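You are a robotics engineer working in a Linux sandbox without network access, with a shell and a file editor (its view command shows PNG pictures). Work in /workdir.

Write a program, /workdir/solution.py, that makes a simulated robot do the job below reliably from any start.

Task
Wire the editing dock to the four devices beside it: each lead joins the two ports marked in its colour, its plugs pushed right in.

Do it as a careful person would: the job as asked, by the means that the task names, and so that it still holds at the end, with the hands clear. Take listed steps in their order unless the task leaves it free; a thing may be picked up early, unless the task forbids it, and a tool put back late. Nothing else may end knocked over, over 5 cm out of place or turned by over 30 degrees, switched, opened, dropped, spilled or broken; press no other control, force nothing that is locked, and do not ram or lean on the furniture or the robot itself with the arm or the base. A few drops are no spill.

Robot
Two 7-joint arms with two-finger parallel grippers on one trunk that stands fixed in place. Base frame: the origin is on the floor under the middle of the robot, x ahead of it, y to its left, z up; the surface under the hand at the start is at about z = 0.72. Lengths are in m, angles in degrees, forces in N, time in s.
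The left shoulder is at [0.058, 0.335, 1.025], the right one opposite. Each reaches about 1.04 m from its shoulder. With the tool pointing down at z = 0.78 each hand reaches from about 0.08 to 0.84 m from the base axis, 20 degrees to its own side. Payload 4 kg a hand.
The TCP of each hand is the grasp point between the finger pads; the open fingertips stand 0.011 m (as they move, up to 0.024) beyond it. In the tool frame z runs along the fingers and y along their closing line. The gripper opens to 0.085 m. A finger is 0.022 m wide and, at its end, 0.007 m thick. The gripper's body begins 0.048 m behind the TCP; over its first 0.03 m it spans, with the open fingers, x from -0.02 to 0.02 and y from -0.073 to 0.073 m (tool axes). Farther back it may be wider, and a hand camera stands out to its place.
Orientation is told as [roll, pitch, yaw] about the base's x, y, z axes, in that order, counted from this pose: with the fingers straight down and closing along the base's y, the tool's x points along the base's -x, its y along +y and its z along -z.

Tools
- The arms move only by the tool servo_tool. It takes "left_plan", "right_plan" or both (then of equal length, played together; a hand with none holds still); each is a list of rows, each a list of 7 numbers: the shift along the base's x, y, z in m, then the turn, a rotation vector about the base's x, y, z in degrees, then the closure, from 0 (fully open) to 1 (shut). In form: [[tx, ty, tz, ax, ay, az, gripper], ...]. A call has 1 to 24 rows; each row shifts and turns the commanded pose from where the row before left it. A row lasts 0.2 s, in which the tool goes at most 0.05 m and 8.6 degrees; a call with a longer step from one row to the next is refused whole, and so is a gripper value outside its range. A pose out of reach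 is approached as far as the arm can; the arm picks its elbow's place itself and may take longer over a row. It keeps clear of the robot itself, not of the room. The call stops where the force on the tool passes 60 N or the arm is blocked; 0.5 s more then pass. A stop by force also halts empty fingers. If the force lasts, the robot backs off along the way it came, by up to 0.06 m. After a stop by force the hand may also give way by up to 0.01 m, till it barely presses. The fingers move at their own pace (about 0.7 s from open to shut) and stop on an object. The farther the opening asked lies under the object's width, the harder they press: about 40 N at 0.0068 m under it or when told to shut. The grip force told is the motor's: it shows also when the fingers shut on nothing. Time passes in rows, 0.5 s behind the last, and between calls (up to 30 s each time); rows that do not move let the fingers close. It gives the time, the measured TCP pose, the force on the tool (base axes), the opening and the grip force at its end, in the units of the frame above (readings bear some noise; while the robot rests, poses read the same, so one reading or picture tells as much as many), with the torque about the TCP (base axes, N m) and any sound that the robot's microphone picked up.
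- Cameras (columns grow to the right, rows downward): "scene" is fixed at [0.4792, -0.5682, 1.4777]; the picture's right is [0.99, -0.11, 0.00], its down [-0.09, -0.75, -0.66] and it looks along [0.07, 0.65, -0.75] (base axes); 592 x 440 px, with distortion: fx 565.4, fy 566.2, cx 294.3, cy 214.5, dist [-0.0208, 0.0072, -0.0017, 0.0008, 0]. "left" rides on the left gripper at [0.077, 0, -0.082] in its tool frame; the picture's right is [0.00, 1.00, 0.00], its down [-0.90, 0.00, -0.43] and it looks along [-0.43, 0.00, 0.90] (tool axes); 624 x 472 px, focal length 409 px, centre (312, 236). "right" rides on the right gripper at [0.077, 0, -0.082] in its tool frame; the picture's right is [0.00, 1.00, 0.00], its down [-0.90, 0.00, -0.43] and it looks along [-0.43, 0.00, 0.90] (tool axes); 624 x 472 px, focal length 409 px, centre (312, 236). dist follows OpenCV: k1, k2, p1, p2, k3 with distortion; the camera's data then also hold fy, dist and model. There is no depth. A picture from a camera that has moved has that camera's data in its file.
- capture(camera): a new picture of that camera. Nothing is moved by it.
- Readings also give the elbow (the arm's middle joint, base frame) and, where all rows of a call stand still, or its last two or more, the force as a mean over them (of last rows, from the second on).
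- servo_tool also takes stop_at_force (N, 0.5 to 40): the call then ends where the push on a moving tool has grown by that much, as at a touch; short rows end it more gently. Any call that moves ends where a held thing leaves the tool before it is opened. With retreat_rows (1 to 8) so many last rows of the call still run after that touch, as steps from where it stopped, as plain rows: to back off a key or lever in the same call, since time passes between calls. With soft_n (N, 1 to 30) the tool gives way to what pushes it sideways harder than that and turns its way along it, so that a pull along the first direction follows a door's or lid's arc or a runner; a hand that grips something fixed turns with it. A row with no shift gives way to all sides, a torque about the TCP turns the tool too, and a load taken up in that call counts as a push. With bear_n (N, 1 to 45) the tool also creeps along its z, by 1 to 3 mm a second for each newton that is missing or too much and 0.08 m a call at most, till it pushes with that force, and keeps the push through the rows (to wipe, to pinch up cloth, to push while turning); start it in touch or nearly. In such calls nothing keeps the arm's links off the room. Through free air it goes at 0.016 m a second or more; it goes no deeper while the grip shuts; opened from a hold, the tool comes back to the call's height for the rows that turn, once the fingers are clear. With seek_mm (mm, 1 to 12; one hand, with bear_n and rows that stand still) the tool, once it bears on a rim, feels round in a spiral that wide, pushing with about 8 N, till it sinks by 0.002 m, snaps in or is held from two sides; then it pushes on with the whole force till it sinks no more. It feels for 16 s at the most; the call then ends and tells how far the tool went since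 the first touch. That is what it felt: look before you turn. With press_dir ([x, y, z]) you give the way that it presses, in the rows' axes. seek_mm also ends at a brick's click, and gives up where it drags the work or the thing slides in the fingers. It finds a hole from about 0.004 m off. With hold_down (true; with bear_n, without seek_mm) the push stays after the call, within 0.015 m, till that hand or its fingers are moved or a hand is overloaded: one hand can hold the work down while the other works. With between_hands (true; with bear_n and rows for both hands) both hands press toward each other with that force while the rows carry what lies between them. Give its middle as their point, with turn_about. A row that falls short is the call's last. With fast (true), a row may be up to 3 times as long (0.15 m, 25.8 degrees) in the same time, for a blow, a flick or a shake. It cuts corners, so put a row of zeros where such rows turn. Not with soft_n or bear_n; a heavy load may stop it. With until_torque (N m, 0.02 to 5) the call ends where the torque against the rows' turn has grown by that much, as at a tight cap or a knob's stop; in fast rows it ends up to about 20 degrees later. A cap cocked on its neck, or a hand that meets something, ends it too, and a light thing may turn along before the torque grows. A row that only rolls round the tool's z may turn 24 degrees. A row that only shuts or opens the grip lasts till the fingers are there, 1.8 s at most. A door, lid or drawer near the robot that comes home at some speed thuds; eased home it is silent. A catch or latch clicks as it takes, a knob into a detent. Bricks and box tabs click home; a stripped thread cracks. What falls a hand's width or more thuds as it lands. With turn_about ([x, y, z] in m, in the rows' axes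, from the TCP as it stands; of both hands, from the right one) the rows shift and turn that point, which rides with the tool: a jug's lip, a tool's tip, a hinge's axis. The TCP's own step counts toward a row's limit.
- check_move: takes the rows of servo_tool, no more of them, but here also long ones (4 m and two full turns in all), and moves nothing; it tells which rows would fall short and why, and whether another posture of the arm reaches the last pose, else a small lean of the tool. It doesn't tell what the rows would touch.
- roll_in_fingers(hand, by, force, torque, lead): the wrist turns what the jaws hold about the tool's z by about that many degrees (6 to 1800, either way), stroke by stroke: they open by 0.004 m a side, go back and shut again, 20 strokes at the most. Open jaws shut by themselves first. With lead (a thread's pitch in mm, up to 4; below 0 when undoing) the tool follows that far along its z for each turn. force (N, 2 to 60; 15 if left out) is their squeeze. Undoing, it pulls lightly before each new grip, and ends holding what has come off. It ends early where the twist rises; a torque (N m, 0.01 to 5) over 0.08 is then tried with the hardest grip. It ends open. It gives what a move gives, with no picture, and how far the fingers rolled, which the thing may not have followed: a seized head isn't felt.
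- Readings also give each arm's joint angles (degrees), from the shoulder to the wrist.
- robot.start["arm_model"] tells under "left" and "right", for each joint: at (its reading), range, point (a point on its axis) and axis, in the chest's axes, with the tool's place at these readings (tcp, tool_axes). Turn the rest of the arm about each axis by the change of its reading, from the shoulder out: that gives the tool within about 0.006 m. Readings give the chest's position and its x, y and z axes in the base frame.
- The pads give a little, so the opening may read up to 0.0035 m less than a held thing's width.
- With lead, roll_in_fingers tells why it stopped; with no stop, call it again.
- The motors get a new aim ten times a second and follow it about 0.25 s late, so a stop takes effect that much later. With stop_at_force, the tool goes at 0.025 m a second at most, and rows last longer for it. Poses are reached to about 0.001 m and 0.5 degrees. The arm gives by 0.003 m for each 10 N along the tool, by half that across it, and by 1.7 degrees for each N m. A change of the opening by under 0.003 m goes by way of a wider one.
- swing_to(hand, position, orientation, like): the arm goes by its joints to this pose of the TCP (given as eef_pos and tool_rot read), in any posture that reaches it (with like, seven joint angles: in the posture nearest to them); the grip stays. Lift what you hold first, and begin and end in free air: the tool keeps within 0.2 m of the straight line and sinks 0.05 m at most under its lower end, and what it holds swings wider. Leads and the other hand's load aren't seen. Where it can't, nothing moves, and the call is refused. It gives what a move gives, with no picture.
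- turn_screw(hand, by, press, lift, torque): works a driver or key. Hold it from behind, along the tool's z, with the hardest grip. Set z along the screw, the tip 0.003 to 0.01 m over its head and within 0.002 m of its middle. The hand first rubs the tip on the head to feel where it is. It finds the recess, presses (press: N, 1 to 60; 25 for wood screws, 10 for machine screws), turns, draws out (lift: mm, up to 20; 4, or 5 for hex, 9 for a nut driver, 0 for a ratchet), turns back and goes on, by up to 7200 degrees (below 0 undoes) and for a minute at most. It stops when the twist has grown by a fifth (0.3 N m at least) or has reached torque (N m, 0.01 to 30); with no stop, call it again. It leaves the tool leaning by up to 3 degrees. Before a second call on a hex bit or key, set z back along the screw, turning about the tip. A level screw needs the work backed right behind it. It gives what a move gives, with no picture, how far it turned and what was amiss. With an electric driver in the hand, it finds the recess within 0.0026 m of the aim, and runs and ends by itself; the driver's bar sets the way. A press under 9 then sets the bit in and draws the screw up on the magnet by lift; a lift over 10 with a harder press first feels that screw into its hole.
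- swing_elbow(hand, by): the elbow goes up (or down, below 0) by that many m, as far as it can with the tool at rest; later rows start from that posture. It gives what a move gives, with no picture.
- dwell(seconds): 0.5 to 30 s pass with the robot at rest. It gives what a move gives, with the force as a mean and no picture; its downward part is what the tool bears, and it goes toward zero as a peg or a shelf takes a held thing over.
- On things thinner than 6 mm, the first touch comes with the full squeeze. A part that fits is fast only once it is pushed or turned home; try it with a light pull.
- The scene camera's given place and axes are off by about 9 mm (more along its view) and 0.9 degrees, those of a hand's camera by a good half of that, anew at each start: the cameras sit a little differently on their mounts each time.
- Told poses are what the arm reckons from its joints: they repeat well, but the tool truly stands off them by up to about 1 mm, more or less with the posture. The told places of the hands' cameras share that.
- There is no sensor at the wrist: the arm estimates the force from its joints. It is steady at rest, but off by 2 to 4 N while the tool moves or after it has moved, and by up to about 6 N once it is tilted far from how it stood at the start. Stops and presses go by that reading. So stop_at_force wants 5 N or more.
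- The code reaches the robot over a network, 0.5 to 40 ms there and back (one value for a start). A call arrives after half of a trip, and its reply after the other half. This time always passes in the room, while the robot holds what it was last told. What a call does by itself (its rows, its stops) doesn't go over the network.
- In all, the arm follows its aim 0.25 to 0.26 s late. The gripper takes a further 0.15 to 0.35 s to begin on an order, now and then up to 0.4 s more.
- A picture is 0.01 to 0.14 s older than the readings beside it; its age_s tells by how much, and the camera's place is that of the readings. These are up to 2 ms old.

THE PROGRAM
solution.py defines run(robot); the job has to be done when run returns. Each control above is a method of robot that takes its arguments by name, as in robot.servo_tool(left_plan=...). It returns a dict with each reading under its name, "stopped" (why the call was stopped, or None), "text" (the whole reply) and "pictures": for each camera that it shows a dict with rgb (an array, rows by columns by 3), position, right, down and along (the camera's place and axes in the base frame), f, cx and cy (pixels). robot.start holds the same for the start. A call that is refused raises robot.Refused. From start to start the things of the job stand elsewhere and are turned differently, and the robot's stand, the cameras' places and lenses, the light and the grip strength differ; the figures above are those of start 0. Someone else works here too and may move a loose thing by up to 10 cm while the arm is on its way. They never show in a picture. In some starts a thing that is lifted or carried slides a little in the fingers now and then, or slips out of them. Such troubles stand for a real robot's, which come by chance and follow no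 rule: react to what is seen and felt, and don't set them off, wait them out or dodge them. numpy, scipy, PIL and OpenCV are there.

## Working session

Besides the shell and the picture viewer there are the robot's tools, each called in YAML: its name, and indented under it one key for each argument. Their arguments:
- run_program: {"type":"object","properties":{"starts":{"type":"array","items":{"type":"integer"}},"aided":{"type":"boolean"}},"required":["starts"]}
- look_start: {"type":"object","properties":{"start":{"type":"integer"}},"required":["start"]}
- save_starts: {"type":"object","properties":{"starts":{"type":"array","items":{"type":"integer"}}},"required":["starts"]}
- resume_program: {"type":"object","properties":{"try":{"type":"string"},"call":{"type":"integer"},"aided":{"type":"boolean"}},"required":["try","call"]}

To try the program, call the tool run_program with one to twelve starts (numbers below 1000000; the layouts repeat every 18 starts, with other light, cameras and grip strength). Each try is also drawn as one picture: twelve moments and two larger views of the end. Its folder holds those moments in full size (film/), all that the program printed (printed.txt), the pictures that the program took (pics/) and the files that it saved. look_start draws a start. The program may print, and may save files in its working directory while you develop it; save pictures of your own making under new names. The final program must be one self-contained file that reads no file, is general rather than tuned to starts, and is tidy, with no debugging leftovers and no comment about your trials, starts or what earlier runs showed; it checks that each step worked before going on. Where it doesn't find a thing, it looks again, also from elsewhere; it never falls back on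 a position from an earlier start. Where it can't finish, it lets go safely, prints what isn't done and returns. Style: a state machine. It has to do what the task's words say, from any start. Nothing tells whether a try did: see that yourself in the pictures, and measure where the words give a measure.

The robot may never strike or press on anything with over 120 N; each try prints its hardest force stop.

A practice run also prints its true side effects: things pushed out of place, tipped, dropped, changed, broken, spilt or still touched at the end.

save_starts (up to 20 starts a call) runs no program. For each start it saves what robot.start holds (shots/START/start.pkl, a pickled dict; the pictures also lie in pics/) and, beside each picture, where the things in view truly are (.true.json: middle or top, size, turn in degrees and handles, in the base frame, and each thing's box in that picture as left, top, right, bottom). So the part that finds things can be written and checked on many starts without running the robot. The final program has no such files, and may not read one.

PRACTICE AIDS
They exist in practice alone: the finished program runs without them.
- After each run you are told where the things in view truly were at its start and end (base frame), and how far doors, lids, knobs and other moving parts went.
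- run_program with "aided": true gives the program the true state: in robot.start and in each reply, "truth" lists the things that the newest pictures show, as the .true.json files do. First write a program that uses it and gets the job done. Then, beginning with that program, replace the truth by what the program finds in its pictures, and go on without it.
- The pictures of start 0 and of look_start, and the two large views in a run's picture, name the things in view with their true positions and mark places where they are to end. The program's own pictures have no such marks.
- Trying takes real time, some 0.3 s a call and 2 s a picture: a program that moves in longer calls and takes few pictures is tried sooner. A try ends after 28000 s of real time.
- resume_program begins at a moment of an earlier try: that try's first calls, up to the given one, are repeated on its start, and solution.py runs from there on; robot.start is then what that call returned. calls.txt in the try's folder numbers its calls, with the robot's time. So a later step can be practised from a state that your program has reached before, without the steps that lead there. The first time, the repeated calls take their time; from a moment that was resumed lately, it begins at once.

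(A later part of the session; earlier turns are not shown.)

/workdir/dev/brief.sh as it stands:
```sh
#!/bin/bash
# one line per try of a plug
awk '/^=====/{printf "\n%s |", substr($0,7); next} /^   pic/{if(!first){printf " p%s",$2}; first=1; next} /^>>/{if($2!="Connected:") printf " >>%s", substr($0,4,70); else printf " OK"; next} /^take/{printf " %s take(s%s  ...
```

```bash
cd /workdir; cat src/e_arm.py; cat src/d_plug.py; cat dev/caps.py; cat src/z_dev.py
```

```text
# ---------------------------------------------------------------- the arms

FINGERTIP = 0.0235
WRIST = np.array([0, 0, 0.333])
CAMERA = np.array([-0.077, 0, 0.1055])
CAMERA_AXIS = np.array([0.43, 0, -0.903])
WIDE_OPEN = 0.085
NEAREST, EASY, FARTHEST = 0.265, 0.70, 0.725
ACROSS = 0.22

# With the wrist turned over, the last joint is in mid-range and the hand can face either way along the board.
TURNED_WRIST = [-25, 32, -62, 83, -150, -82, -40]
PLAIN_WRIST = [-25, 32, -62, 83, 30, 82, 140]


class Interrupted(Exception):
    """A move was stopped or fell short."""


class Arm:
    """One arm with its gripper and camera. Poses are those of the hand frame, as its camera tells places."""

    def __init__(self, robot, side):
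        self.robot, self.side = robot, side
        self.sign = 1 if side == "left" else -1
        self.reading = robot.start
        self.model = robot.start["arm_model"][side]
        self.chest = frame(robot.start["chest position"])
        self.chest[:3, :3] = np.transpose(robot.start["chest axes"])
        self.shoulder = apply(self.chest, self.model["point"][1])
        self.closure = 0.0
        self.bias = np.zeros(3)
        self.errors = np.zeros(len(USUAL_ERRORS))
        self.board_height = None
        self.heard = ""

    @property
    def pose(self):
        roll, pitch, yaw = self.reading[self.side + "_tool_rot"]
        told = frame(self.reading[self.side + "_eef_pos"] + self.bias, yaw, -pitch, roll)
        return nudge(self.errors[6:] @ self.twists()) @ told @ frame((0, 0, -FINGERTIP))

    @property
    def opening(self):
        return self.reading[self.side + "_grip_width"]

    def twists(self):
        """How the hand shifts and turns in the base frame, for each radian of the five middle joints."""
        turns = np.radians(np.subtract(self.reading[self.side + "_joint angles"], self.model["at"]))
        link, rows = self.chest, []
        for turn, point, axis in zip(turns, np.array(self.model["point"]), np.array(self.model["axis"])):
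            link = link @ nudge([*point, *(turn * axis)]) @ frame(-point)
            along = link[:3, :3] @ axis
            rows.append([*np.cross(apply(link, point), along), *along])
        return np.array(rows[1:-1])

    def stretch(self, pose):
        """How far the wrist is from the shoulder at this pose."""
        return np.linalg.norm(apply(pose, WRIST) - self.shoulder)

    def reaches(self, pose):
        """Whether the hand gets to this pose without coming near the other arm."""
        return NEAREST - 0.012 < self.stretch(pose) < FARTHEST and self.sign * pose[1, 3] > -ACROSS

    def nearest_reachable(self, pose, lean=0):
        """The pose brought within reach: leaned away from the shoulder by up to lean degrees, then shifted level."""
        axis = unit(np.cross((0, 0, 1), apply(pose, WRIST) - self.shoulder))
        pose = pose.copy()
        for _ in range(lean):
            if self.stretch(pose) < NEAREST:
                pose[:3, :3] = Rotation.from_rotvec(axis, degrees=True).as_matrix() @ pose[:3, :3]
        out = apply(pose, WRIST) - self.shoulder
        radius = np.sqrt(np.clip(out @ out, NEAREST ** 2, FARTHEST ** 2) - out[2] ** 2)
        return frame((*(unit(out[:2]) * radius - out[:2]), 0)) @ pose

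    def look(self):
        """A picture that shows the hand at rest, however old it is."""
        self.reading = self.robot.dwell(seconds=0.5)
        picture = self.robot.capture(camera=self.side)["pictures"][self.side]
        return View(picture, self.opening, self.twists(), self.errors)

    def play(self, rows, **options):
        """Run rows of shift and turn with the present grip. Returns why they stopped, or None."""
        plan = [[*map(float, row), self.closure] for row in rows]
        self.reading = self.robot.servo_tool(**{self.side + "_plan": plan}, **options)
        self.heard += " ".join(line for line in self.reading["text"].split("\n") if line.startswith("heard"))
        return self.reading["stopped"]

    def move(self, *poses, step=0.045, turn=8.0, **options):
        """Go through the poses in straight lines, by at most step (m) and turn (degrees) a row."""
        rows, last = [], self.pose
        for pose in poses:
            shift = apply(pose, (0, 0, FINGERTIP)) - apply(last, (0, 0, FINGERTIP))
            twist = Rotation.from_matrix(pose[:3, :3] @ last[:3, :3].T).as_rotvec(degrees=True)
            count = int(max(np.linalg.norm(shift) / step, np.linalg.norm(twist) / turn)) + 1
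            rows += [np.r_[shift, twist] / count] * count
            last = pose
        for first in range(0, len(rows), 24):
            stopped = self.play(rows[first:first + 24], **options)
            if stopped:
                raise Interrupted(stopped)

    def settle(self, pose, step=0.01):
        """Go to a pose, and correct what the arm missed it by."""
        for _ in range(3):
            self.move(pose, step=step)
            miss = inv(pose) @ self.pose
            if np.linalg.norm(miss[:3, 3]) < 0.0009 and abs(angles(miss)).max() < 0.8:
                return
        if np.linalg.norm(miss[:3, 3]) > 0.004 or abs(angles(miss)).max() > 3:
            raise Interrupted("the pose is out of reach")

    def feel(self, pose):
        """Go gently to a pose. A touch ends the move, and is trouble unless it comes just before the end."""
        try:
            self.move(pose, step=0.005, stop_at_force=9)
        except Interrupted:
            if np.linalg.norm((pose - self.pose)[:3, 3]) > 0.003:
                raise

    def grip(self, opening):
        self.closure = float(np.clip(1 - opening / WIDE_OPEN, 0, 1))
        self.play(np.zeros((3, 6)))

    def get_ready(self):
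        """Swing to the working posture in front of the shoulder."""
        place = (self.shoulder + (0.43, -0.085 * self.sign, 0.025)).tolist()
        for posture in (TURNED_WRIST, PLAIN_WRIST, TURNED_WRIST):
            try:
                self.reading = self.robot.swing_to(hand=self.side, position=place, orientation=[0, 0, 0], like=posture)
            except self.robot.Refused:
                continue
            if posture is TURNED_WRIST and not self.reading["stopped"]:
                return

    def contorted(self):
        """Whether the shoulder or the wrist has passed its straight position and left the working posture."""
        joints = self.reading[self.side + "_joint angles"]
        return joints[1] < 0 or joints[5] > -10 or max(abs(joints[0]), abs(joints[2])) > 155

    def elbow_out(self):
        """Lower an elbow that has crept up, which keeps the shoulder and the wrist bent and so quick to turn."""
        line = unit(apply(self.pose, WRIST) - self.shoulder)
        elbow = self.reading[self.side + "_elbow"] - self.shoulder
        elbow = elbow - line * (elbow @ line)
        radius = np.linalg.norm(elbow)
        if 0.05 < self.sign * elbow @ unit(np.cross((0, 0, 1), line)) / radius < 0.55:
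            drop = elbow[2] - 0.68 * radius * np.linalg.norm(line[:2])
            self.reading = self.robot.swing_elbow(hand=self.side, by=-float(drop))

    def rise(self, height):
        """Draw the hand up along its fingers, if it is under this height."""
        pose = self.pose
        if pose[2, 3] < height - 0.003:
            self.move(pose @ frame((0, 0, (height - pose[2, 3]) / pose[2, 2])), step=0.03)

    def park(self):
        self.move(frame(self.shoulder + (0.34, 0.04 * self.sign, 0)))
        self.elbow_out()


def gripper_points(opening):
    """Points on the gripper and its camera, in the hand frame."""
    half = opening / 2
    heights = np.arange(0, 0.14, 0.005)
    widths = np.interp(heights, (0, 0.02, 0.051, 0.095, 0.11, 0.135),
                       (half + 0.008, half + 0.012, half + 0.031, max(0.067, half + 0.031), 0.067, 0.045))
    depths = np.interp(heights, (0, 0.03, 0.051, 0.1, 0.115), (0.011, 0.012, 0.02, 0.02, 0.038))
    body = [(x * depth, y * width, z) for z, width, depth in zip(heights, widths, depths)
            for x, y in product((-1, 0, 1), np.linspace(-1, 1, 9))]
    return np.vstack([body, CAMERA + list(product(np.linspace(-0.022, 0.022, 4), repeat=3))])


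def clearance(hand, points, boxes):
    """The least distance from the gripper's points to the boxes' tops and sides, for a pose in the board frame."""
    x, y, z = apply(hand, points).T[..., None]
    x0, x1, y0, y1, _, top = boxes.T
    return np.maximum.reduce([x0 - x, x - x1, y0 - y, y - y1, z - top]).min()


def aim_camera(target, distance, heading, pitch, roll):
    """The hand's pose that puts the target in the middle of its picture."""
    return frame(target, heading, pitch, roll) @ frame(-CAMERA - distance * CAMERA_AXIS)


# ---------------------------------------------------------------- finding plugs and cables

class Plan:
    """A view redrawn as a plan of a part of the board, one millimetre to the pixel."""

    STEP = 0.001

    def __init__(self, view, board, height, centre, reach, boxes):
        self.corner = np.asarray(centre[:2]) - reach
        self.board = board
        count = int(2 * reach / self.STEP)
        grid = np.mgrid[:count, :count].transpose(1, 2, 0) * self.STEP + self.corner
        pixels = view.project(apply(board, np.dstack([grid, np.full((count, count), height)])))
        hidden = np.zeros(view.rgb.shape[:2], np.uint8)
        for box in boxes.reshape(-1, 3, 2):
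            corners = view.project(apply(board, list(product(*box))))
            cv2.fillConvexPoly(hidden, cv2.convexHull(np.clip(corners, -5000, 5000).astype(np.int32)), 1)
        self.valid = view.shows(pixels) & (sample(hidden, pixels) == 0) & (grid[..., 0] < 0)
        self.rgb = cv2.remap(view.rgb, pixels.astype(np.float32), None, cv2.INTER_LINEAR)

    def mask(self, colour):
        """How surely each pixel shows a lead of this colour, from 0 to 1."""
        if not self.valid.any():
            return np.zeros(self.valid.shape, np.float32)
        if colour != "white":
            return (tint(self.rgb, colour) * self.valid).astype(np.float32)
        palest = self.rgb.min(2)
        filled = np.where(self.valid, palest, np.median(palest[self.valid]))
        ground = cv2.medianBlur(filled.astype(np.uint8), 55)
        neutral = palest > 0.68 * self.rgb.max(2)
        return np.clip((palest / (ground + 3.0) - 1.2) / 0.3, 0, 1).astype(np.float32) * (neutral & self.valid)

    def bridged(self, colour):
        """The colour's mask, carried on under the cables that cross it."""
        mask = self.mask(colour)
        others = np.max([self.mask(other) for other in COLOURS if other != colour], 0)
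        covered = cv2.dilate(others, disc(5))
        return np.maximum(mask, np.minimum(cv2.morphologyEx(mask, cv2.MORPH_CLOSE, disc(13)), covered))

    def at(self, image, points):
        """The image's values at points given in the base frame."""
        cells = (apply(inv(self.board), points)[..., :2] - self.corner) / self.STEP
        return sample(image, cells[..., ::-1]) * ((cells >= 0) & (cells < len(image))).all(-1)

    def pose(self, cell, heading, height):
        return self.board @ frame((*(self.corner + np.array(cell) * self.STEP), height), heading)


def plug_stencil(kind, heading):
    """Weights that add up to about 1 over a plug's mask: body and cable sleeve for, surroundings against."""
    x, y = np.mgrid[-32:33, -32:33] * Plan.STEP
    cos, sin = np.cos(np.radians(heading)), np.sin(np.radians(heading))
    along, across = x * cos + y * sin, abs(y * cos - x * sin)
    front, side = kind.length / 2, kind.width / 2
    body = (abs(along) < front - 0.001) & (across < side - 0.001)
    sleeve = (along < -front - 0.002) & (along > -front - 0.016) & (across < 0.002)
    flanks = (abs(along) < front + 0.008) & (across > side + 0.003) & (across < side + 0.008)
    shoulders = (abs(along) > front + 0.004) & (abs(along) < front + 0.009) & (across > 0.0055) & (across < side + 0.003)
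    beyond = (along > front + 0.004) & (along < front + 0.016) & (across < 0.002)
    parts = ((body, 0.85), (sleeve, 0.15), (flanks, -0.6), (shoulders, -0.25), (beyond, -0.1))
    return sum(part * weight / part.sum() for part, weight in parts).astype(np.float32)


def spot_plugs(plan, colour, kind):
    """Rough poses of the plugs of this colour that lie in the plan, the surest first."""
    mask = plan.bridged(colour)
    headings = np.arange(-180, 180, 7.5)
    scores = np.array([cv2.filter2D(mask, -1, plug_stencil(kind, heading), borderType=cv2.BORDER_CONSTANT)
                       for heading in headings])
    thick = cv2.morphologyEx(mask, cv2.MORPH_OPEN, disc(9))
    best, found = scores.max(0) * (cv2.blur(thick, (15, 15)) > 0.35), []
    while best.max() > 0.45:
        cell = np.unravel_index(best.argmax(), best.shape)
        middle = plan.pose(cell, headings[scores[:, cell[0], cell[1]].argmax()], kind.height / 2)
        found.append(middle @ frame((kind.length / 2, 0, 0)))
        cv2.circle(best, (int(cell[1]), int(cell[0])), 22, 0, -1)
    return found


def trace_cable(plan, colour, start):
    """Poses (base frame) 5 mm apart along a cable, from a pose that lies on it and points along it."""
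    mask = cv2.GaussianBlur(plan.bridged(colour), (0, 0), 1.5)
    ahead = np.outer(np.arange(0.003, 0.05, 0.002), (1, 0, 0))
    poses = [start]
    while len(poses) < 30:
        options = [poses[-1] @ frame(heading=turn) for turn in range(-30, 31, 3)]
        scores = [np.average(plan.at(mask, apply(option, ahead)), weights=np.exp(-ahead[:, 0] / 0.02)) for option in options]
        if max(scores) < 0.08:
            break
        poses.append(options[int(np.argmax(scores))] @ frame((0.005, 0, 0)))
    return poses


def cable_behind(plan, plug, port):
    """How much more cable shows behind a plug than before it, from 1 down to -1 for a pose that is back to front."""
    line = np.array(list(product(np.arange(0.004, 0.03, 0.001), (-0.001, 0, 0.001), [0])))
    mask = plan.bridged(port.colour)
    return plan.at(mask, apply(plug, -line - (port.kind.length, 0, 0))).mean() - plan.at(mask, apply(plug, line)).mean()


def spot_cables(views, board, centre, own_colour, boxes):
    """Points (board frame) near a place at which the views agree in showing a cable of another colour."""
    points = []
    for height in np.arange(0.003, 0.035, 0.003):
        plans = [Plan(view, board, height, centre, 0.08, boxes) for view in views]
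        seen = np.sum([plan.valid for plan in plans], 0) >= min(len(views), 2)
        for colour in set(COLOURS) - {own_colour}:
            cells = np.argwhere(seen & np.all([(plan.mask(colour) > 0.6) | ~plan.valid for plan in plans], 0))
            points.append(np.c_[plans[0].corner + cells * Plan.STEP, np.full(len(cells), height)])
    return np.vstack(points)


def box_outline(eye, middle, size, radius):
    """Points on the outline of a rounded box seen from eye, with their edge and outward directions."""
    half, rows = np.array(size) / 2 - radius, []
    for axis, signs in product(range(3), product((-1, 1), repeat=2)):
        along = np.eye(3)[axis]
        faces = np.roll(np.eye(3), -axis, 0)[1:] * np.array(signs)[:, None]
        edge = middle + faces.sum(0) * half
        if np.prod(faces @ (eye - edge)) < 0:
            outward = unit(np.cross(along, eye - edge))
            outward *= np.sign(outward @ faces.sum(0))
            for part in np.linspace(-0.9, 0.9, 2 + int(half[axis] / 0.0009)):
                rows.append((edge + part * half * along + radius * outward, along, outward))
    return np.array(rows)


def plug_outline(view, plug, kind):
    """The outlines of a plug's body and of its metal tip, as far as this view sees them."""
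    eye = apply(inv(plug), view.pose[:3, 3])
    middle, size = np.array([-kind.length / 2, 0, 0]), np.array([kind.length, kind.width, kind.height])
    body = box_outline(eye, middle, size, EDGE_RADIUS)
    sleeve = np.outer(np.linspace(-kind.length, -kind.length - RELIEF - 0.005, 12), (1, 0, 0))
    gaps = np.linalg.norm(np.cross(sleeve[:, None] - eye, unit(body[:, 0] - eye)), axis=2).min(0)
    tip = box_outline(eye, np.array([kind.tip / 2, 0, 0]), (kind.tip, kind.tip_width, kind.tip_height), 0.0004)
    rays = tip[:, None, 0] + unit(eye - tip[:, None, 0]) * np.linspace(0, 0.03, 31)[:, None]
    covered = (abs(rays - middle) < size / 2 + 0.0002).all(2).any(1)
    return body[gaps > 0.004], tip[~covered]


class Outline:
    """One part of a plug's outline in one view, and the image in which it shows best."""

    def __init__(self, view, plug, rows, colour):
        self.view, self.points = view, rows[:, 0]
        self.image, self.signed = view.channel(colour), colour != "white"
        self.flank = (abs(rows[:, 2, 1]) > 0.7) & self.signed
        along, outward = rows[:, 1] @ plug[:3, :3].T, rows[:, 2] @ plug[:3, :3].T
        self.pixels, self.normals = image_normals(view, apply(plug, self.points), along, outward)

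    def contrast(self, fall):
        return fall if self.signed else np.maximum(fall, -0.8 * fall)

    def scores(self, poses, blur):
        """For each pose, roughly how many of the points have an edge under them."""
        pixels = self.view.project(np.einsum("nij,kj->nki", poses[:, :3, :3], self.points) + poses[:, None, :3, 3])
        fall = sample(self.image, pixels - blur * self.normals) - sample(self.image, pixels + blur * self.normals)
        return np.tanh(self.contrast(fall) / 15).sum(1)

    def snap(self, reach):
        """Move the pixels onto the nearest edges in the image."""
        offsets = np.arange(-reach, reach + 0.1, 0.5)
        distance, strength = peaks(self.contrast(slopes(self.image, self.pixels, self.normals, offsets)), offsets)
        self.found = self.view.inside(self.pixels) & (strength > 2) & (abs(distance) < reach - 0.5)
        self.pixels = self.pixels + distance[:, None] * self.normals

    def misses(self, plug, shading):
        """How far the pose puts the points from their edges. Shade makes flanks look a little narrow."""
        offset = ((self.view.project(apply(plug, self.points)) - self.pixels) * self.normals).sum(1)
        return (offset - shading * self.flank)[self.found]


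def fit_plug(views, plug, colour, kind, spread):
    """Fit a plug's pose to its outline in the views.

    spread tells how far off the given pose may be: three shifts (m), then roll, pitch and heading (degrees).
    Returns the pose and the share of the body's outline that was seen where the pose puts it.
    """
    spread = np.r_[spread[:3], np.radians(spread[3:])]
    middle = frame((-kind.length / 2, 0, 0))

    def pose_of(steps):
        return plug @ middle @ nudge(steps[:6] * spread) @ inv(middle)

    def outlines(pose):
        parts = [(view, *plug_outline(view, pose, kind)) for view in views]
        return ([Outline(view, pose, body, colour) for view, body, _ in parts],
                [Outline(view, pose, tip, "white") for view, _, tip in parts if len(tip)])

    steps, draws = np.zeros(7), np.random.default_rng(0)
    bodies, tips = outlines(plug)
    count = sum(len(body.points) for body in bodies)
    for width, blur in ((1.0, 3.0), (0.4, 2.0), (0.2, 1.5)):
        trials = np.vstack([steps, steps + width * np.c_[draws.standard_normal((500, 6)), np.zeros(500)]])
        poses = np.array([pose_of(trial) for trial in trials])
        scores = sum(part.scores(poses, blur) for part in bodies + tips) / count
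        steps = trials[(scores - 0.006 * (trials ** 2).sum(1)).argmax()]

    for reach in (4, 3, 3):
        bodies, tips = outlines(pose_of(steps))
        for part in bodies + tips:
            part.snap(reach)

        def costs(trial):
            pose = pose_of(trial)
            return np.r_[np.concatenate([weight * np.arcsinh(part.misses(pose, 1.5 * trial[6]) / 0.5)
                                         for parts, weight in ((bodies, 1), (tips, 0.5)) for part in parts]), 2.5 * trial]

        steps = least_squares(costs, steps).x
    pose = pose_of(steps)
    seen = sum((abs(body.misses(pose, np.clip(1.5 * steps[6], 0, 1.2))) < 1).sum() for body in bodies)
    return pose, float(seen / sum(len(body.points) for body in bodies))


def fit_lying_plug(view, rough, colour, kind):
    """Fit a spotted plug. One that is partly hidden is spotted a little off, so it gets further tries."""
    fits = []
    for ahead in (0, 0.004, -0.004):
        fits.append(fit_plug([view], rough @ frame((ahead, 0, 0)), colour, kind, (0.003, 0.002, 0.001, 3, 3, 6)))
        if fits[-1][1] > 0.7:
            break
    return max(fits, key=lambda fit: fit[1])


def fit_held_plug(view, plug, colour, kind):
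    """Fit a plug between the fingers: where the grasp put it or, if it clearly is not there, farther off."""
    near = fit_plug([view], plug, colour, kind, (0.004, 0.0007, 0.0008, 3, 2.5, 1))
    if near[1] > 0.5:
        return near
    far = fit_plug([view], plug, colour, kind, (0.006, 0.002, 0.002, 3, 8, 2))
    return far if far[1] > near[1] + 0.2 else near


def swung_plug(view, hand, held, colour, kind):
    """The pose in the hand of a coloured plug that has clearly swung up or down between the pads, or None.

    A swing leaves the flanks where they are, so only the edges that run across the plug are looked at.
    """
    pads, swings, slides = frame((0.006, 0, 0.008)), np.arange(-20, 46, 5), np.linspace(-0.003, 0.003, 33)
    poses, scores = [pads @ frame(pitch=swing) @ inv(pads) @ held for swing in swings], []
    for pose in poses:
        slid = np.array([hand @ frame((slide, 0, slide)) @ pose for slide in slides])
        body, tip = (rows[abs(rows[:, 1, 1]) > 0.9] for rows in plug_outline(view, hand @ pose, kind))
        rear = body[:, 0, 0] < -kind.length / 2
        edges = ((body[rear], colour, 1), (body[~rear], colour, 1), (tip[tip[:, 0, 0] > kind.tip / 2], "white", 0.6))
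        score = sum(weight * Outline(view, hand @ pose, rows, shade).scores(slid, 2) / len(rows)
                    for rows, shade, weight in edges if len(rows))
        scores.append((score - 0.2 * (slides / slides[-1]) ** 2).max())
    unmoved, swung = (np.where(among, scores, -np.inf) for among in (abs(swings) <= 5, abs(swings) >= 20))
    return poses[swung.argmax()] if swung.max() > unmoved.max() + 0.25 else None
exec(open('/workdir/dev/use.py').read())
d=sys.argv[1]; ims=[]
for n in sys.argv[2:]:
    r=pickle.load(open('%s/cap_%03d.pkl'%(d,int(n)),'rb')); c=list(r['pictures'])[0]
    im=cv2.resize(r['pictures'][c]['rgb'][...,::-1],(468,354),interpolation=cv2.INTER_AREA); im=np.clip((im/255.)**0.7*255,0,255).astype('uint8'); cv2.putText(im,'%s %s %s'%(n,c,r['tag']),(10,25),0,0.6,(0,255,255),2); ims.append(im)
sheet(ims,3)


# ======== development logging ========
import pickle, time as _time
np.set_printoptions(precision=4, suppress=True, linewidth=200)
_KINDS={17:USB_A,14:USB_C,21:HDMI,15:RJ45}
_S={'n':0,'state':'','job':None,'truth':None,'calls':0}
_log=open('log.txt','w')
def _p(*a): print(*a,file=_log,flush=True)
def _fmt(D): return '%s %s'%((D[:3,3]*1e3).round(1),angles(D).round(1))
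class _Proxy:
    def __init__(s,r): s._r=r; s.start=r.start; s.Refused=r.Refused; s.last=r.start
    def __getattr__(s,name):
        f=getattr(s._r,name)
        def call(**kw):
            out=f(**kw); _S['calls']+=1
            if name=='capture':
                _S['n']+=1; job=_S['job']; _S['truth']=out.get('truth')
                arm=[a for a in job.arms if a.side==kw['camera']][0]
                pickle.dump(dict(pictures=out['pictures'],truth=out.get('truth'),read={k:v for k,v in s.last.items() if k not in('pictures','arm_model')},tag=_S['state'],
                    extra=dict(board=None if job.board is None else job.board.copy(),mount=arm.errors,hand=arm.pose,bias=arm.bias,held=job.held,plug=job.plug,port=job.port and STEPS.index(job.port),done=[STEPS.index(p) for p in job.done])),open('cap_%03d.pkl'%_S['n'],'wb'))
                _p('   pic',_S['n'],kw['camera'])
            else:
                s.last=out
                extra=[l for l in out['text'].split('\n') if not l.startswith(('stops so','stopped','time','left_','right_','chest','left j','right j'))]
                side='left' if 'left_plan' in kw or kw.get('hand')=='left' else 'right'
                F=np.array(out[side+'_wrist_force'])
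                if out['stopped'] or extra or np.linalg.norm(F)>5: _p('   call',_S['calls'],side,'F',F,'w',out[side+'_grip_width'],(out['stopped'] or '')[:150],extra)
            return out
        return call
def _near(P,colour):
    best=None
    for t in _S['truth'] or []:
        if t['name']==colour+' plug':
            k=_KINDS[round(t['size'][0]*1000)]
            T=frame(t['centre'],t['yaw']+90,t['tilt']-90)@frame((t['size'][2]/2-k.tip,0,0)); T[:3,3]+=_S['job'].arm.bias
            if best is None or np.linalg.norm(T[:3,3]-P[:3,3])<np.linalg.norm(best[:3,3]-P[:3,3]): best=T
    return '' if best is None else 'err '+_fmt(inv(best)@P)
_fit_plug=fit_plug
def fit_plug(views,plug,colour,kind,spread):
    P,seen=_fit_plug(views,plug,colour,kind,spread)
    _p('   fit',colour,kind.name,len(views),'seen %.2f'%seen,'at',_fmt(inv(_S['job'].board)@P),'moved',_fmt(inv(plug)@P),_near(P,colour)); return P,seen
_fit_board=fit_board
def fit_board(views,board,slack,calibrate=False,**k):
    B,M,r=_fit_board(views,board,slack,calibrate,**k)
    _p('   board',len(r),'rings',_fmt(inv(board)@B),*(['abs',_fmt(B),'mount',(M[:3]*1e3).round(1),np.degrees(M[3:]).round(2)] if calibrate else [])); return B,M,r
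def _wrap(name):
    f=getattr(Wiring,name)
    def g(self):
        _S['state']=name
        if name in('next_port','carry','aim'):
            pickle.dump(dict(state=name,board=self.board,arm=self.arms.index(self.arm),arms=[(a.errors,a.bias,a.board_height,a.closure) for a in self.arms],done=[STEPS.index(p) for p in self.done],entered=[STEPS.index(p) for p in self.entered],
                tries=[self.tries[p] for p in STEPS],port=self.port and STEPS.index(self.port),held=self.held,start={k:self.robot.start[k] for k in('arm_model','chest position','chest axes')},calls=_S['calls']),open('state_%03d.pkl'%_S['calls'],'wb'))
        if name=='find_plug': _p('=====',self.port.name,'try',self.tries[self.port])
        info=''
        if name=='take': info='slide %.0f aside %.0f tilt %.0f roll %.0f'%((inv(self.grasp.beside)@self.grasp.landing)[0,3]*1e3,(inv(level(self.plug))@self.grasp.final)[1,3]*1e3,angles(self.grasp.final)[1],angles(self.grasp.beside)[2])
        if name in('carry','insert'): info='w %.4f held %s'%(self.arm.opening,_fmt(self.held))
        if name=='carry': info+=' dev '+_fmt(inv(self.board@self.grasp.final)@self.arm.pose)
        if name=='let_go': info='w %.4f at %s'%(self.arm.opening,_fmt(inv(self.board)@self.arm.pose))
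        if name=='release': info='plug at '+_fmt(inv(self.board@port_frame(self.port))@self.arm.pose@self.held)+' stretch %.3f'%self.arm.stretch(self.arm.pose)
        if name=='next_port' and not self.done: info='bias %s'%[(a.bias*1e3).round(1) for a in self.arms]
        _p(name,self.arm.side if self.arm else '','t=%.0f c=%d'%(self.robot.last['time'],_S['calls']),info,*([np.round(self.robot.last[self.arm.side+'_joint angles']).astype(int)[[2,5,6]]] if name in('take','aim','insert') else []))
        return f(self)
    g.__name__=name; setattr(Wiring,name,g)
for _n in [n for n,f in vars(Wiring).items() if callable(f) and f.__code__.co_argcount==1 and not f.__code__.co_flags&4 and n not in('run','holds_plug','held_plug','withdraw','close_in','face_port','along_cable')]: _wrap(_n)
_print=print
def print(*a,**k):
    if 'file' in k: return _print(*a,**k)
    _print('>>',*a,file=_log,flush=True)
    if not str(a[0]).startswith('Connected'): _print(*a)
def run(robot):
    proxy=_Proxy(robot); st=globals().get('_RESUME')
    if st: proxy.start={**robot.start,**st['start']}
    job=_S['job']=Wiring(proxy)
    if st:
        job.board=st['board']; job.arm=job.arms[st['arm']]; job.done={STEPS[i] for i in st['done']}; job.tries=dict(zip(STEPS,st['tries'])); job.held=st['held']; job.entered={STEPS[i] for i in st.get('entered',st['done'])}; _S['calls']=st['calls']
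        job.port=None if st['port'] is None else STEPS[st['port']]
        for a,x in zip(job.arms,st['arms']): a.errors,a.bias,a.board_height,a.closure=x
        job.get_ready=getattr(job,st['state'])
    if globals().get('_STOP') is not None:
        orig=job.next_port
        def next_port():
            if STEPS[_STOP] in job.done:
                for y in(-0.19,0.19):
                    pose=frame((-0.13,y,0.26),0,0); job.choose_arm(pose); job.travel(pose); job.arm.look()
                return None
            return orig()
        job.next_port=next_port
    job.run()
```

```bash
cd /workdir; python dev/caps.py runs/043_start7001 41 42 43 44 45 48 54 75 78; ls runs/043_start7001 | head -150 | tr '\n' ' '; sed -n 205,235p runs/043_start7001/calls.txt
```

```text
calls.txt cap_001.pkl cap_002.pkl cap_003.pkl cap_004.pkl cap_005.pkl cap_006.pkl cap_007.pkl cap_008.pkl cap_009.pkl cap_010.pkl cap_011.pkl cap_012.pkl cap_013.pkl cap_014.pkl cap_015.pkl cap_016.pkl cap_017.pkl cap_018.pkl cap_019.pkl cap_020.pkl cap_021.pkl cap_022.pkl cap_023.pkl cap_024.pkl cap_025.pkl cap_026.pkl cap_027.pkl cap_028.pkl cap_029.pkl cap_030.pkl cap_031.pkl cap_032.pkl cap_033.pkl cap_034.pkl cap_035.pkl cap_036.pkl cap_037.pkl cap_038.pkl cap_039.pkl cap_040.pkl cap_041.pkl cap_042.pkl cap_043.pkl cap_044.pkl cap_045.pkl cap_046.pkl cap_047.pkl cap_048.pkl cap_049.pkl cap_050.pkl cap_051.pkl cap_052.pkl cap_053.pkl cap_054.pkl cap_055.pkl cap_056.pkl cap_057.pkl cap_058.pkl cap_059.pkl cap_060.pkl cap_061.pkl cap_062.pkl cap_063.pkl cap_064.pkl cap_065.pkl cap_066.pkl cap_067.pkl cap_068.pkl cap_069.pkl cap_070.pkl cap_071.pkl cap_072.pkl cap_073.pkl cap_074.pkl cap_075.pkl cap_076.pkl cap_077.pkl cap_078.pkl cap_079.pkl cap_080.pkl cap_081.pkl film film.png log.txt pics printed.txt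 solution.py state_058.pkl state_073.pkl state_075.pkl state_087.pkl state_101.pkl state_102.pkl state_116.pkl state_132.pkl state_145.pkl state_146.pkl state_159.pkl state_174.pkl state_176.pkl state_188.pkl state_202.pkl state_204.pkl state_214.pkl state_230.pkl state_246.pkl state_262.pkl state_280.pkl state_293.pkl state_294.pkl state_307.pkl state_323.pkl state_325.pkl state_338.pkl state_354.pkl state_355.pkl state_368.pkl state_385.pkl state_401.pkl state_417.pkl 205 292.8 s servo_tool
206 293.8 s dwell
207 293.8 s capture
208 295.4 s servo_tool
209 296.4 s servo_tool
210 297.1 s servo_tool
211 297.9 s servo_tool
212 303.1 s servo_tool
213 304.6 s servo_tool
214 306.1 s servo_tool
215 307.5 s servo_tool
216 308.5 s dwell
217 308.5 s capture
218 309.4 s servo_tool
219 310.5 s servo_tool
220 311.5 s dwell
221 311.5 s capture
222 312.6 s servo_tool
223 313.6 s dwell
224 313.6 s capture
225 315.1 s servo_tool
226 317.2 s servo_tool
227 318.1 s servo_tool
228 319.4 s servo_tool
229 320.9 s servo_tool
230 322.4 s servo_tool
231 323.8 s servo_tool
232 324.8 s dwell
233 324.8 s capture
234 325.7 s servo_tool
235 327.3 s servo_tool
```

View /workdir/view/a.png

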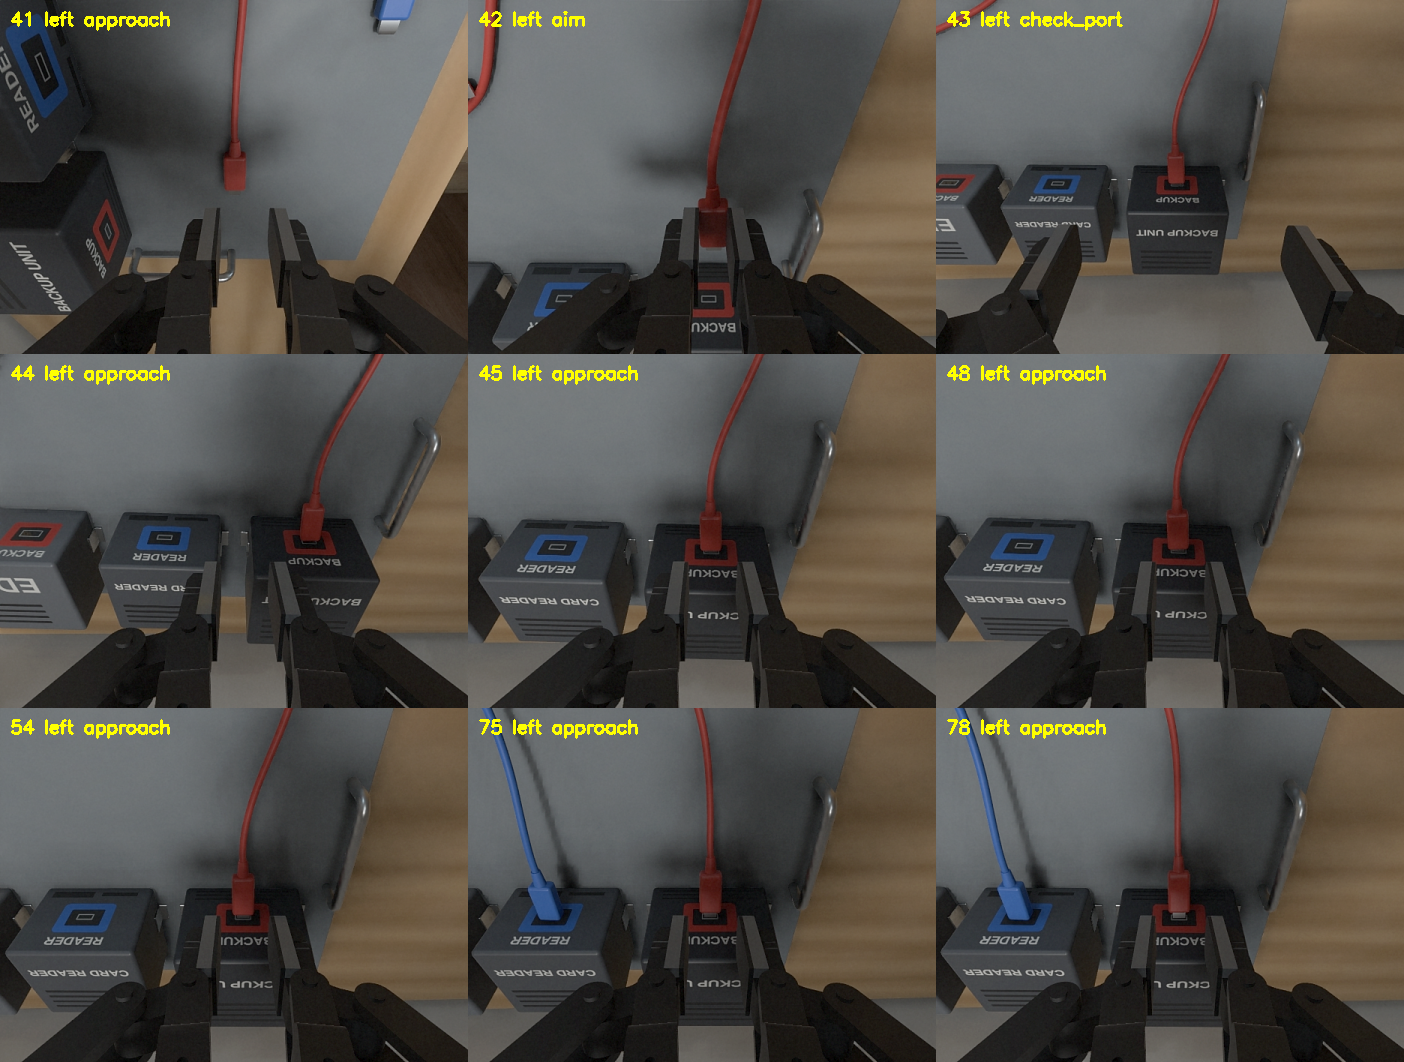

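```bash
cd /workdir; cat src/b_view.py src/c_board.py; for d in runs/042_* runs/043_*; do echo $d $(grep -E "rings.*mount" $d/log.txt | awk 'NR%2==1' | sed -E 's/.*abs \[ *([-0-9.]+) +([-0-9.]+) +([-0-9.]+) *\].*mount (\[[^]]*\]).*/\3 \4/') $(grep -o "bias.*" $d/log.txt | head -1); done
```

```text
# ---------------------------------------------------------------- pictures

class View:
    """A picture of a hand camera, with the camera's told pose and what is known to be wrong with it.

    errors holds the camera's shift and turn on its mount, then the offsets of the joints whose twists are given.
    """

    def __init__(self, picture, opening, twists, errors):
        self.focal = np.array([picture["f"], picture.get("fy", picture["f"])])
        self.centre = np.array([picture["cx"], picture["cy"]]) - 0.5
        rgb = picture["rgb"]
        if picture.get("dist") is not None:
            lens = np.array([[self.focal[0], 0, self.centre[0]], [0, self.focal[1], self.centre[1]], [0, 0, 1]])
            rgb = cv2.undistort(rgb, lens, np.array(picture["dist"], float))
        self.rgb = rgb.astype(np.float32)
        axes = np.array([picture["right"], picture["down"], picture["along"]]).T
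        self.told = np.eye(4)
        self.told[:3, :3] = Rotation.from_matrix(axes).as_matrix()
        self.told[:3, 3] = picture["position"]
        self.opening, self.twists, self.errors = opening, twists, errors
        self.pose = self.corrected(errors)
        self.channels = {}

    def corrected(self, errors):
        return nudge(errors[6:] @ self.twists) @ self.told @ nudge(errors[:6])

    def project(self, points, pose=None):
        """Pixels of points given in the base frame."""
        pose = self.pose if pose is None else pose
        local = (np.asarray(points) - pose[:3, 3]) @ pose[:3, :3]
        return local[..., :2] / np.maximum(local[..., 2:], 1e-3) * self.focal + self.centre

    def on_plane(self, pixels, height):
        """Where the rays through these pixels meet a level plane."""
        rays = np.c_[(pixels - self.centre) / self.focal, np.ones(len(pixels))] @ self.pose[:3, :3].T
        return self.pose[:3, 3] + rays * (height - self.pose[2, 3]) / np.minimum(rays[:, 2:], -1e-3)

    def inside(self, pixels, margin=4):
        size = np.array(self.rgb.shape[1::-1])
        return ((pixels >= margin) & (pixels < size - margin)).all(-1)

    def shows(self, pixels):
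        """Which pixels lie in the picture and are not hidden by the fingers."""
        across, down = np.moveaxis((pixels - self.centre) / self.focal, -1, 0)
        inner = self.opening / 2 / 0.135 - 0.02
        outer = self.opening / 2 / 0.10 + 0.16 + 1.8 * np.maximum(down - 0.27, 0)
        hidden = (down > 0.07 + self.opening) & (abs(across) > inner) & (abs(across) < outer)
        return self.inside(pixels) & ~hidden

    def channel(self, colour):
        """An image that is bright where the picture has this colour."""
        if colour not in self.channels:
            red, green, blue = cv2.split(self.rgb)
            self.channels[colour] = {"red": red - green, "blue": blue - red, "yellow": green - blue,
                                     "white": (red + green + blue) / 3}[colour]
        return self.channels[colour]


def tint(rgb, colour):
    """How surely each pixel is red, blue or yellow, from 0 to 1, whatever its brightness."""
    red, green, blue = cv2.split(np.log(cv2.GaussianBlur(rgb, (0, 0), 0.7) + 6))
    if colour == "red":
        level = np.minimum(red - green - 0.55, (red - green) - (green - blue) - 0.25)
    elif colour == "blue":
        level = blue - red - 0.48
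    else:
        level = np.minimum(green - blue - 0.72, (green - blue) - (red - green) - 0.45)
    return np.clip(0.5 + level / 0.3, 0, 1)


def disc(width):
    return cv2.getStructuringElement(cv2.MORPH_ELLIPSE, (width, width))


def sample(image, pixels):
    return map_coordinates(image, [pixels[..., 1], pixels[..., 0]], order=1, mode="nearest")


def image_normals(view, points, along, outward):
    """Pixels of points on edges, and the edges' outward normals in the picture."""
    pixels = view.project(points)
    tangent = unit(view.project(points + 1e-3 * along) - pixels)
    normals = np.stack([-tangent[:, 1], tangent[:, 0]], 1)
    side = ((view.project(points + 1e-3 * outward) - pixels) * normals).sum(1)
    return pixels, normals * np.where(side < 0, -1, 1)[:, None]


def slopes(image, pixels, normals, offsets):
    """How steeply the image falls along each normal, at half-pixel offsets from each pixel."""
    tangents = np.stack([-normals[:, 1], normals[:, 0]], 1)
    line = pixels[:, None] + offsets[None, :, None] * normals[:, None]
    profile = np.mean([sample(image, line + k * tangents[:, None]) for k in (-1, 0, 1)], 0)
    return -2 * gaussian_filter1d(profile, 1.6, axis=1, order=1)


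def peaks(values, offsets):
    """Place and height of each row's highest value, between the samples."""
    k = np.clip(values.argmax(1), 1, len(offsets) - 2)
    before, top, after = (values[np.arange(len(values)), k + step] for step in (-1, 0, 1))
    fraction = np.clip(0.5 * (before - after) / np.minimum(before - 2 * top + after, -1e-9), -1, 1)
    return offsets[k] + fraction * (offsets[1] - offsets[0]), top


# ---------------------------------------------------------------- finding the board by its port marks

def ring_outline():
    """Points on the edges of a port's coloured ring, and their directions away from the colour."""
    points, outward = [], []
    for (width, height), sign in ((RING_OUTER, 1), (RING_INNER, -1)):
        for side, part in product((-1, 1), np.linspace(-0.6, 0.6, 5)):
            points += [(0, side * width / 2, part * height / 2), (0, part * width / 2, side * height / 2)]
            outward += [(0, side * sign, 0), (0, 0, side * sign)]
    return np.array(points), np.array(outward, float)


RING_POINTS, RING_OUTWARD = ring_outline()
Sighting = namedtuple("Sighting", "view port points pixels normals")
USUAL_ERRORS = np.r_[[0.006] * 3, np.radians([0.6] * 3 + [0.05] * 5)]


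def colour_spots(view, height):
    """Colour and level place of the patches that are about as large as a port's ring, with or without its plug."""
    spots = []
    for colour in ("red", "blue", "yellow"):
        mask = (tint(view.rgb, colour) > 0.5).astype(np.uint8)
        for contour in cv2.findContours(mask, cv2.RETR_LIST, cv2.CHAIN_APPROX_SIMPLE)[0]:
            if cv2.contourArea(contour) < 4000:
                cv2.fillPoly(mask, [contour], 1)
        mask = cv2.morphologyEx(mask, cv2.MORPH_OPEN, disc(9))
        _, _, stats, centres = cv2.connectedComponentsWithStats(mask)
        for (_, _, width, rows, _), place in zip(stats[1:], view.on_plane(centres[1:], height)):
            if 0.02 < max(width, rows) / view.focal[0] * np.linalg.norm(place - view.pose[:3, 3]) < 0.075:
                spots.append((colour, place[:2]))
    return spots


def spot_board(view, height):
    """A rough board pose from the pattern of the coloured rings, or None."""
    spots = colour_spots(view, height + PORT_HEIGHT)
    pairs = [(port, place) for port in PORTS for colour, place in spots if colour == port.colour]
    guesses = []
    for (port_a, a), (port_b, b) in combinations(pairs, 2):
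        span = port_b.y - port_a.y
        if span == 0 or abs(np.linalg.norm(b - a) - abs(span)) > 0.008 + 0.08 * abs(span):
            continue
        left = (b - a) / span
        facing = (a - view.pose[:2, 3]) @ [left[1], -left[0]] > 0
        agreeing = {port: place for port, place in pairs
                    if np.linalg.norm(a + (port.y - port_a.y) * left - place) < 0.018}
        if facing and len(agreeing) >= 3:
            guesses.append(agreeing)
    best, most = None, 4.9
    for guess in sorted(guesses, key=len, reverse=True)[:12]:
        left, origin = np.polyfit([port.y for port in guess], list(guess.values()), 1)
        board = frame((*origin, height), np.degrees(np.arctan2(-left[0], left[1])))
        votes = 1.5 * len(guess) + 0.5 * sum(sight_ring(view, board, port, 0.018) is not None for port in PORTS)
        if votes > most:
            best, most = board, votes
    return best


def ring_edges(view, board, port):
    """Points (board frame) on the edges of a port's ring, with their pixels and normals in a view."""
    points, outward = apply(port_frame(port), RING_POINTS), RING_OUTWARD @ board[:3, :3].T
    return points, *image_normals(view, apply(board, points), np.cross(outward, board[:3, 0]), outward)


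def ring_in_place(view, board, port):
    """Whether a port's ring, though partly behind the fingers, shows where the board's pose puts it."""
    _, pixels, normals = ring_edges(view, board, port)
    offsets = np.arange(-4, 4.1, 0.5)
    distance, strength = peaks(slopes(view.channel(port.colour), pixels, normals, offsets), offsets)
    found, upright = (abs(distance) < 3) & (strength > 2.5), RING_OUTWARD[:, 1] != 0
    return found[upright].mean() > 0.2 and found[~upright].mean() > 0.55


def sight_ring(view, board, port, slack):
    """The edges of one port's ring, looked for within slack of where the board's pose puts it."""
    points, pixels, normals = ring_edges(view, board, port)
    if view.shows(pixels).mean() < 0.7:
        return None
    image = view.channel(port.colour)
    radius = int(slack * view.focal[0] / np.linalg.norm(apply(board, points[0]) - view.pose[:3, 3])) + 1
    shifts = np.mgrid[-radius:radius + 1, -radius:radius + 1].reshape(2, -1).T[:, None]
    contrast = sample(image, pixels + shifts - 1.5 * normals) - sample(image, pixels + shifts + 1.5 * normals)
    pixels = pixels + shifts[np.clip(contrast, -20, 20).mean(1).argmax()]
    offsets = np.arange(-2.5, 2.6, 0.5)
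    distance, strength = peaks(slopes(image, pixels, normals, offsets), offsets)
    good = view.shows(pixels) & (abs(distance) < 1.9) & (strength > max(2.5, 0.3 * np.median(strength)))
    if good.mean() < 0.5:
        return None
    return Sighting(view, port, points[good], (pixels + distance[:, None] * normals)[good], normals[good])


def fit_board(views, board, slack, calibrate=False, height_slack=1e-5):
    """Fit the board's pose, and if asked the errors of the camera and the joints, to the rings in these views.

    Returns the pose, the errors and the sightings that agree with them.
    """
    errors, agreeing = views[0].errors, []
    spread = np.r_[0.05, 0.05, height_slack, 0.1, USUAL_ERRORS] if calibrate else np.r_[slack, slack, height_slack, slack]
    for reach in (slack, 0.002):
        sightings = [sight_ring(view, board, port, reach) for view in views for port in PORTS]
        sightings = [sighting for sighting in sightings if sighting]
        if not sightings:
            return board, errors, []

        def solution(steps):
            change = steps * spread
            return board @ nudge([*change[:3], 0, 0, change[3]]), change[4:] if calibrate else errors

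        def misses(steps):
            pose, trial = solution(steps)
            cameras = {view: view.corrected(trial) for view in views}
            return [((s.view.project(apply(pose, s.points), cameras[s.view]) - s.pixels) * s.normals).sum(1)
                    for s in sightings]

        steps = least_squares(lambda x: np.concatenate(misses(x) + [x]), np.zeros(len(spread)), loss="soft_l1").x
        agreeing = [s for s, miss in zip(sightings, misses(steps)) if np.median(abs(miss)) < 1.2]
        board, errors = solution(steps)
        for view in views:
            view.errors, view.pose = errors, view.corrected(errors)
    return board, errors, agreeing
runs/042_start6000 732.3 [-3.8 1.1 6.6] 729.6 [-2.3 -3.2 -3.7] bias [array([-0.2, 0.5, 1. ]), array([-0. , 0.6, -1.7])]
runs/042_start6001 732.2 [ 1.9 0.9 -6.7] 730.3 [-1.8 2. 3.9] bias [array([ 0.9, -0.3, 1. ]), array([ 0.8, -0.4, -1.6])]
runs/042_start6002 732.1 [3.5 0.9 7.7] 730.1 [ 2.2 -2.5 -1.9] bias [array([ 0.2, -0.8, 1.1]), array([-0.1, -0.8, -1.7])]
runs/042_start6003 732.1 [-0.4 6. 2.9] 730.3 [ 5.2 -6.6 -1.7] bias [array([-1. , -0.1, 0. ]), array([-0.4, 0.2, -1.5])]
runs/042_start6004 732.1 [-2.1 0.1 4.3] 730. [2.9 2.3 4. ] bias [array([0.1, 0.5, 0.6]), array([ 0.2, 0.6, -1.3])]
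runs/042_start6005 732.1 [ 4.5 -0.9 -15.4] 730. [ 1.6 1.5 -8.8] bias [array([ 2.6, -0.3, -0.6]), array([ 0.8, -0.4, -1.7])]
runs/042_start6006 732. [ 0.8 -0.7 8.5] 730. [-2.5 3.7 -3.9] bias [array([0.1, 0.5, 0.8]), array([ 0.1, 0.6, -1.4])]
runs/042_start6007 731.8 [ 2. 1.9 -8. ] 729.4 [-0. -0.8 -8.2] bias [array([1. , 0.4, 1.1]), array([ 0.9, 0.1, -1.7])]
runs/042_start6008 732.4 [-2.8 0.5 3.5] 729.8 [ 1.3 6.6 -3. ] bias [array([ 0.9, -0. , 0.7]), array([ 0.7, -0.1, -1.6])]
runs/042_start6009 732.8 [8.3 1. 4.1] 730. [ 1.3 6.6 13.7] bias [array([ 0.1, -0.8, 1. ]), array([-0.4, -0.8, -2.2])]
runs/042_start6013 730.5 [ 5.4 1. -0.4] bias [array([0., 0., 0.]), array([ 0.1, 0.7, -1.1])]
runs/042_start6017 729.8 [-7. -2. 3.7] bias [array([0., 0., 0.]), array([-0.5, 0.3, -1.3])]
runs/043_start7000 731.8 [6.4 1.7 3.4] 729.8 [ 8.3 -2.2 -11.8] bias [array([0.8, 0.1, 0.7]), array([ 0.9, 0. , -1.5])]
runs/043_start7001 732. [-4.7 -3.5 2.3] 729.6 [ -4.7 2.8 -18.8] bias [array([-0.5, 0. , 0.9]), array([ 3.8, -0.1, -6. ])]
runs/043_start7002 732.2 [ 1.1 -4.5 8.9] 729.9 [0.1 5.9 1.6] bias [array([0.1, 0.4, 0.7]), array([ 0.3, 0.6, -1.3])]
runs/043_start7003 729.9 [4.6 6.1 0.8] bias [array([0., 0., 0.]), array([-0.2, -0.3, -1.4])]
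runs/043_start7004 732.3 [ 6.5 -0.9 -14.6] 730.6 [-2.5 2. 4.6] bias [array([ 2. , 0. , -0.3]), array([ 0.8, -0.2, -1.4])]
runs/043_start7005 734.1 [ 2.7 -1.6 -5.7] 730. [-1.9 -2.2 -5.6] bias [array([0.1, 0.8, 1. ]), array([ 0.3, 0.8, -1.7])]
runs/043_start7006 733.4 [ 0.1 -2.9 7.3] 729.4 [-3.1 -1.6 11.3] bias [array([ 0.6, -0.7, 1. ]), array([ 0.5, -0.7, -1.8])]
runs/043_start7007 729.9 [ 4.6 1.6 -11. ] bias [array([0., 0., 0.]), array([ 0.7, 0.4, -1.5])]
runs/043_start7008 731.8 [-4.6 -0.6 5. ] 729.8 [ 0.5 -2.8 6.5] bias [array([-0.1, 0.3, 0.8]), array([-0.1, 0.4, -1.5])]
runs/043_start7009 732.5 [0.4 1. 1.4] 729.4 [-0.5 -1.5 2.8] bias [array([-0.6, -0.3, 1.2]), array([-0.6, -0.1, -1.7])]
runs/043_start7010 731.4 [-1.3 -1.1 8.1] 730.4 [-0.8 -1.7 0.4] bias [array([ 0.6, -0.3, 0.5]), array([ 0.5, -0.6, -1.3])]
runs/043_start7011 732.4 [-2.5 1.2 9.5] 729.1 [ 1.1 -1.3 2.2] bias [array([0.4, 0.7, 1.1]), array([ 0.7, 0.7, -1.6])]
```

```bash
cd /workdir; bash dev/build.sh runs/043_start7001/state_188.pkl; cat dev/build.sh; cat dev/odd.sh
```

```text
#!/bin/bash
# build.sh final | build.sh [state.pkl|-] [stop step]
cd /workdir
if [ "$1" = final ]; then cat src/[a-y]_*.py > solution.py; else cat src/[a-z]_*.py > solution.py
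  if [ -f "$1" ]; then echo "import base64; _RESUME=pickle.loads(base64.b64decode('$(base64 -w0 $1)'))" >> solution.py; fi
  if [ -n "$2" ]; then echo "_STOP=$2" >> solution.py; fi
fi
python -m py_compile solution.py; python -m pyflakes solution.py 2>/dev/null | grep -v redefinition
#!/bin/bash
# only the tries that were not plain
for d in "$@"; do echo "## $d"; bash dev/brief.sh $d 260 | grep -v -E "try 1 \| p[0-9]+ (left|right) take\([^)]*\)( OK)?( inspect >>All four.*)?$" | grep -v -E "^( p1)?$"; done
```

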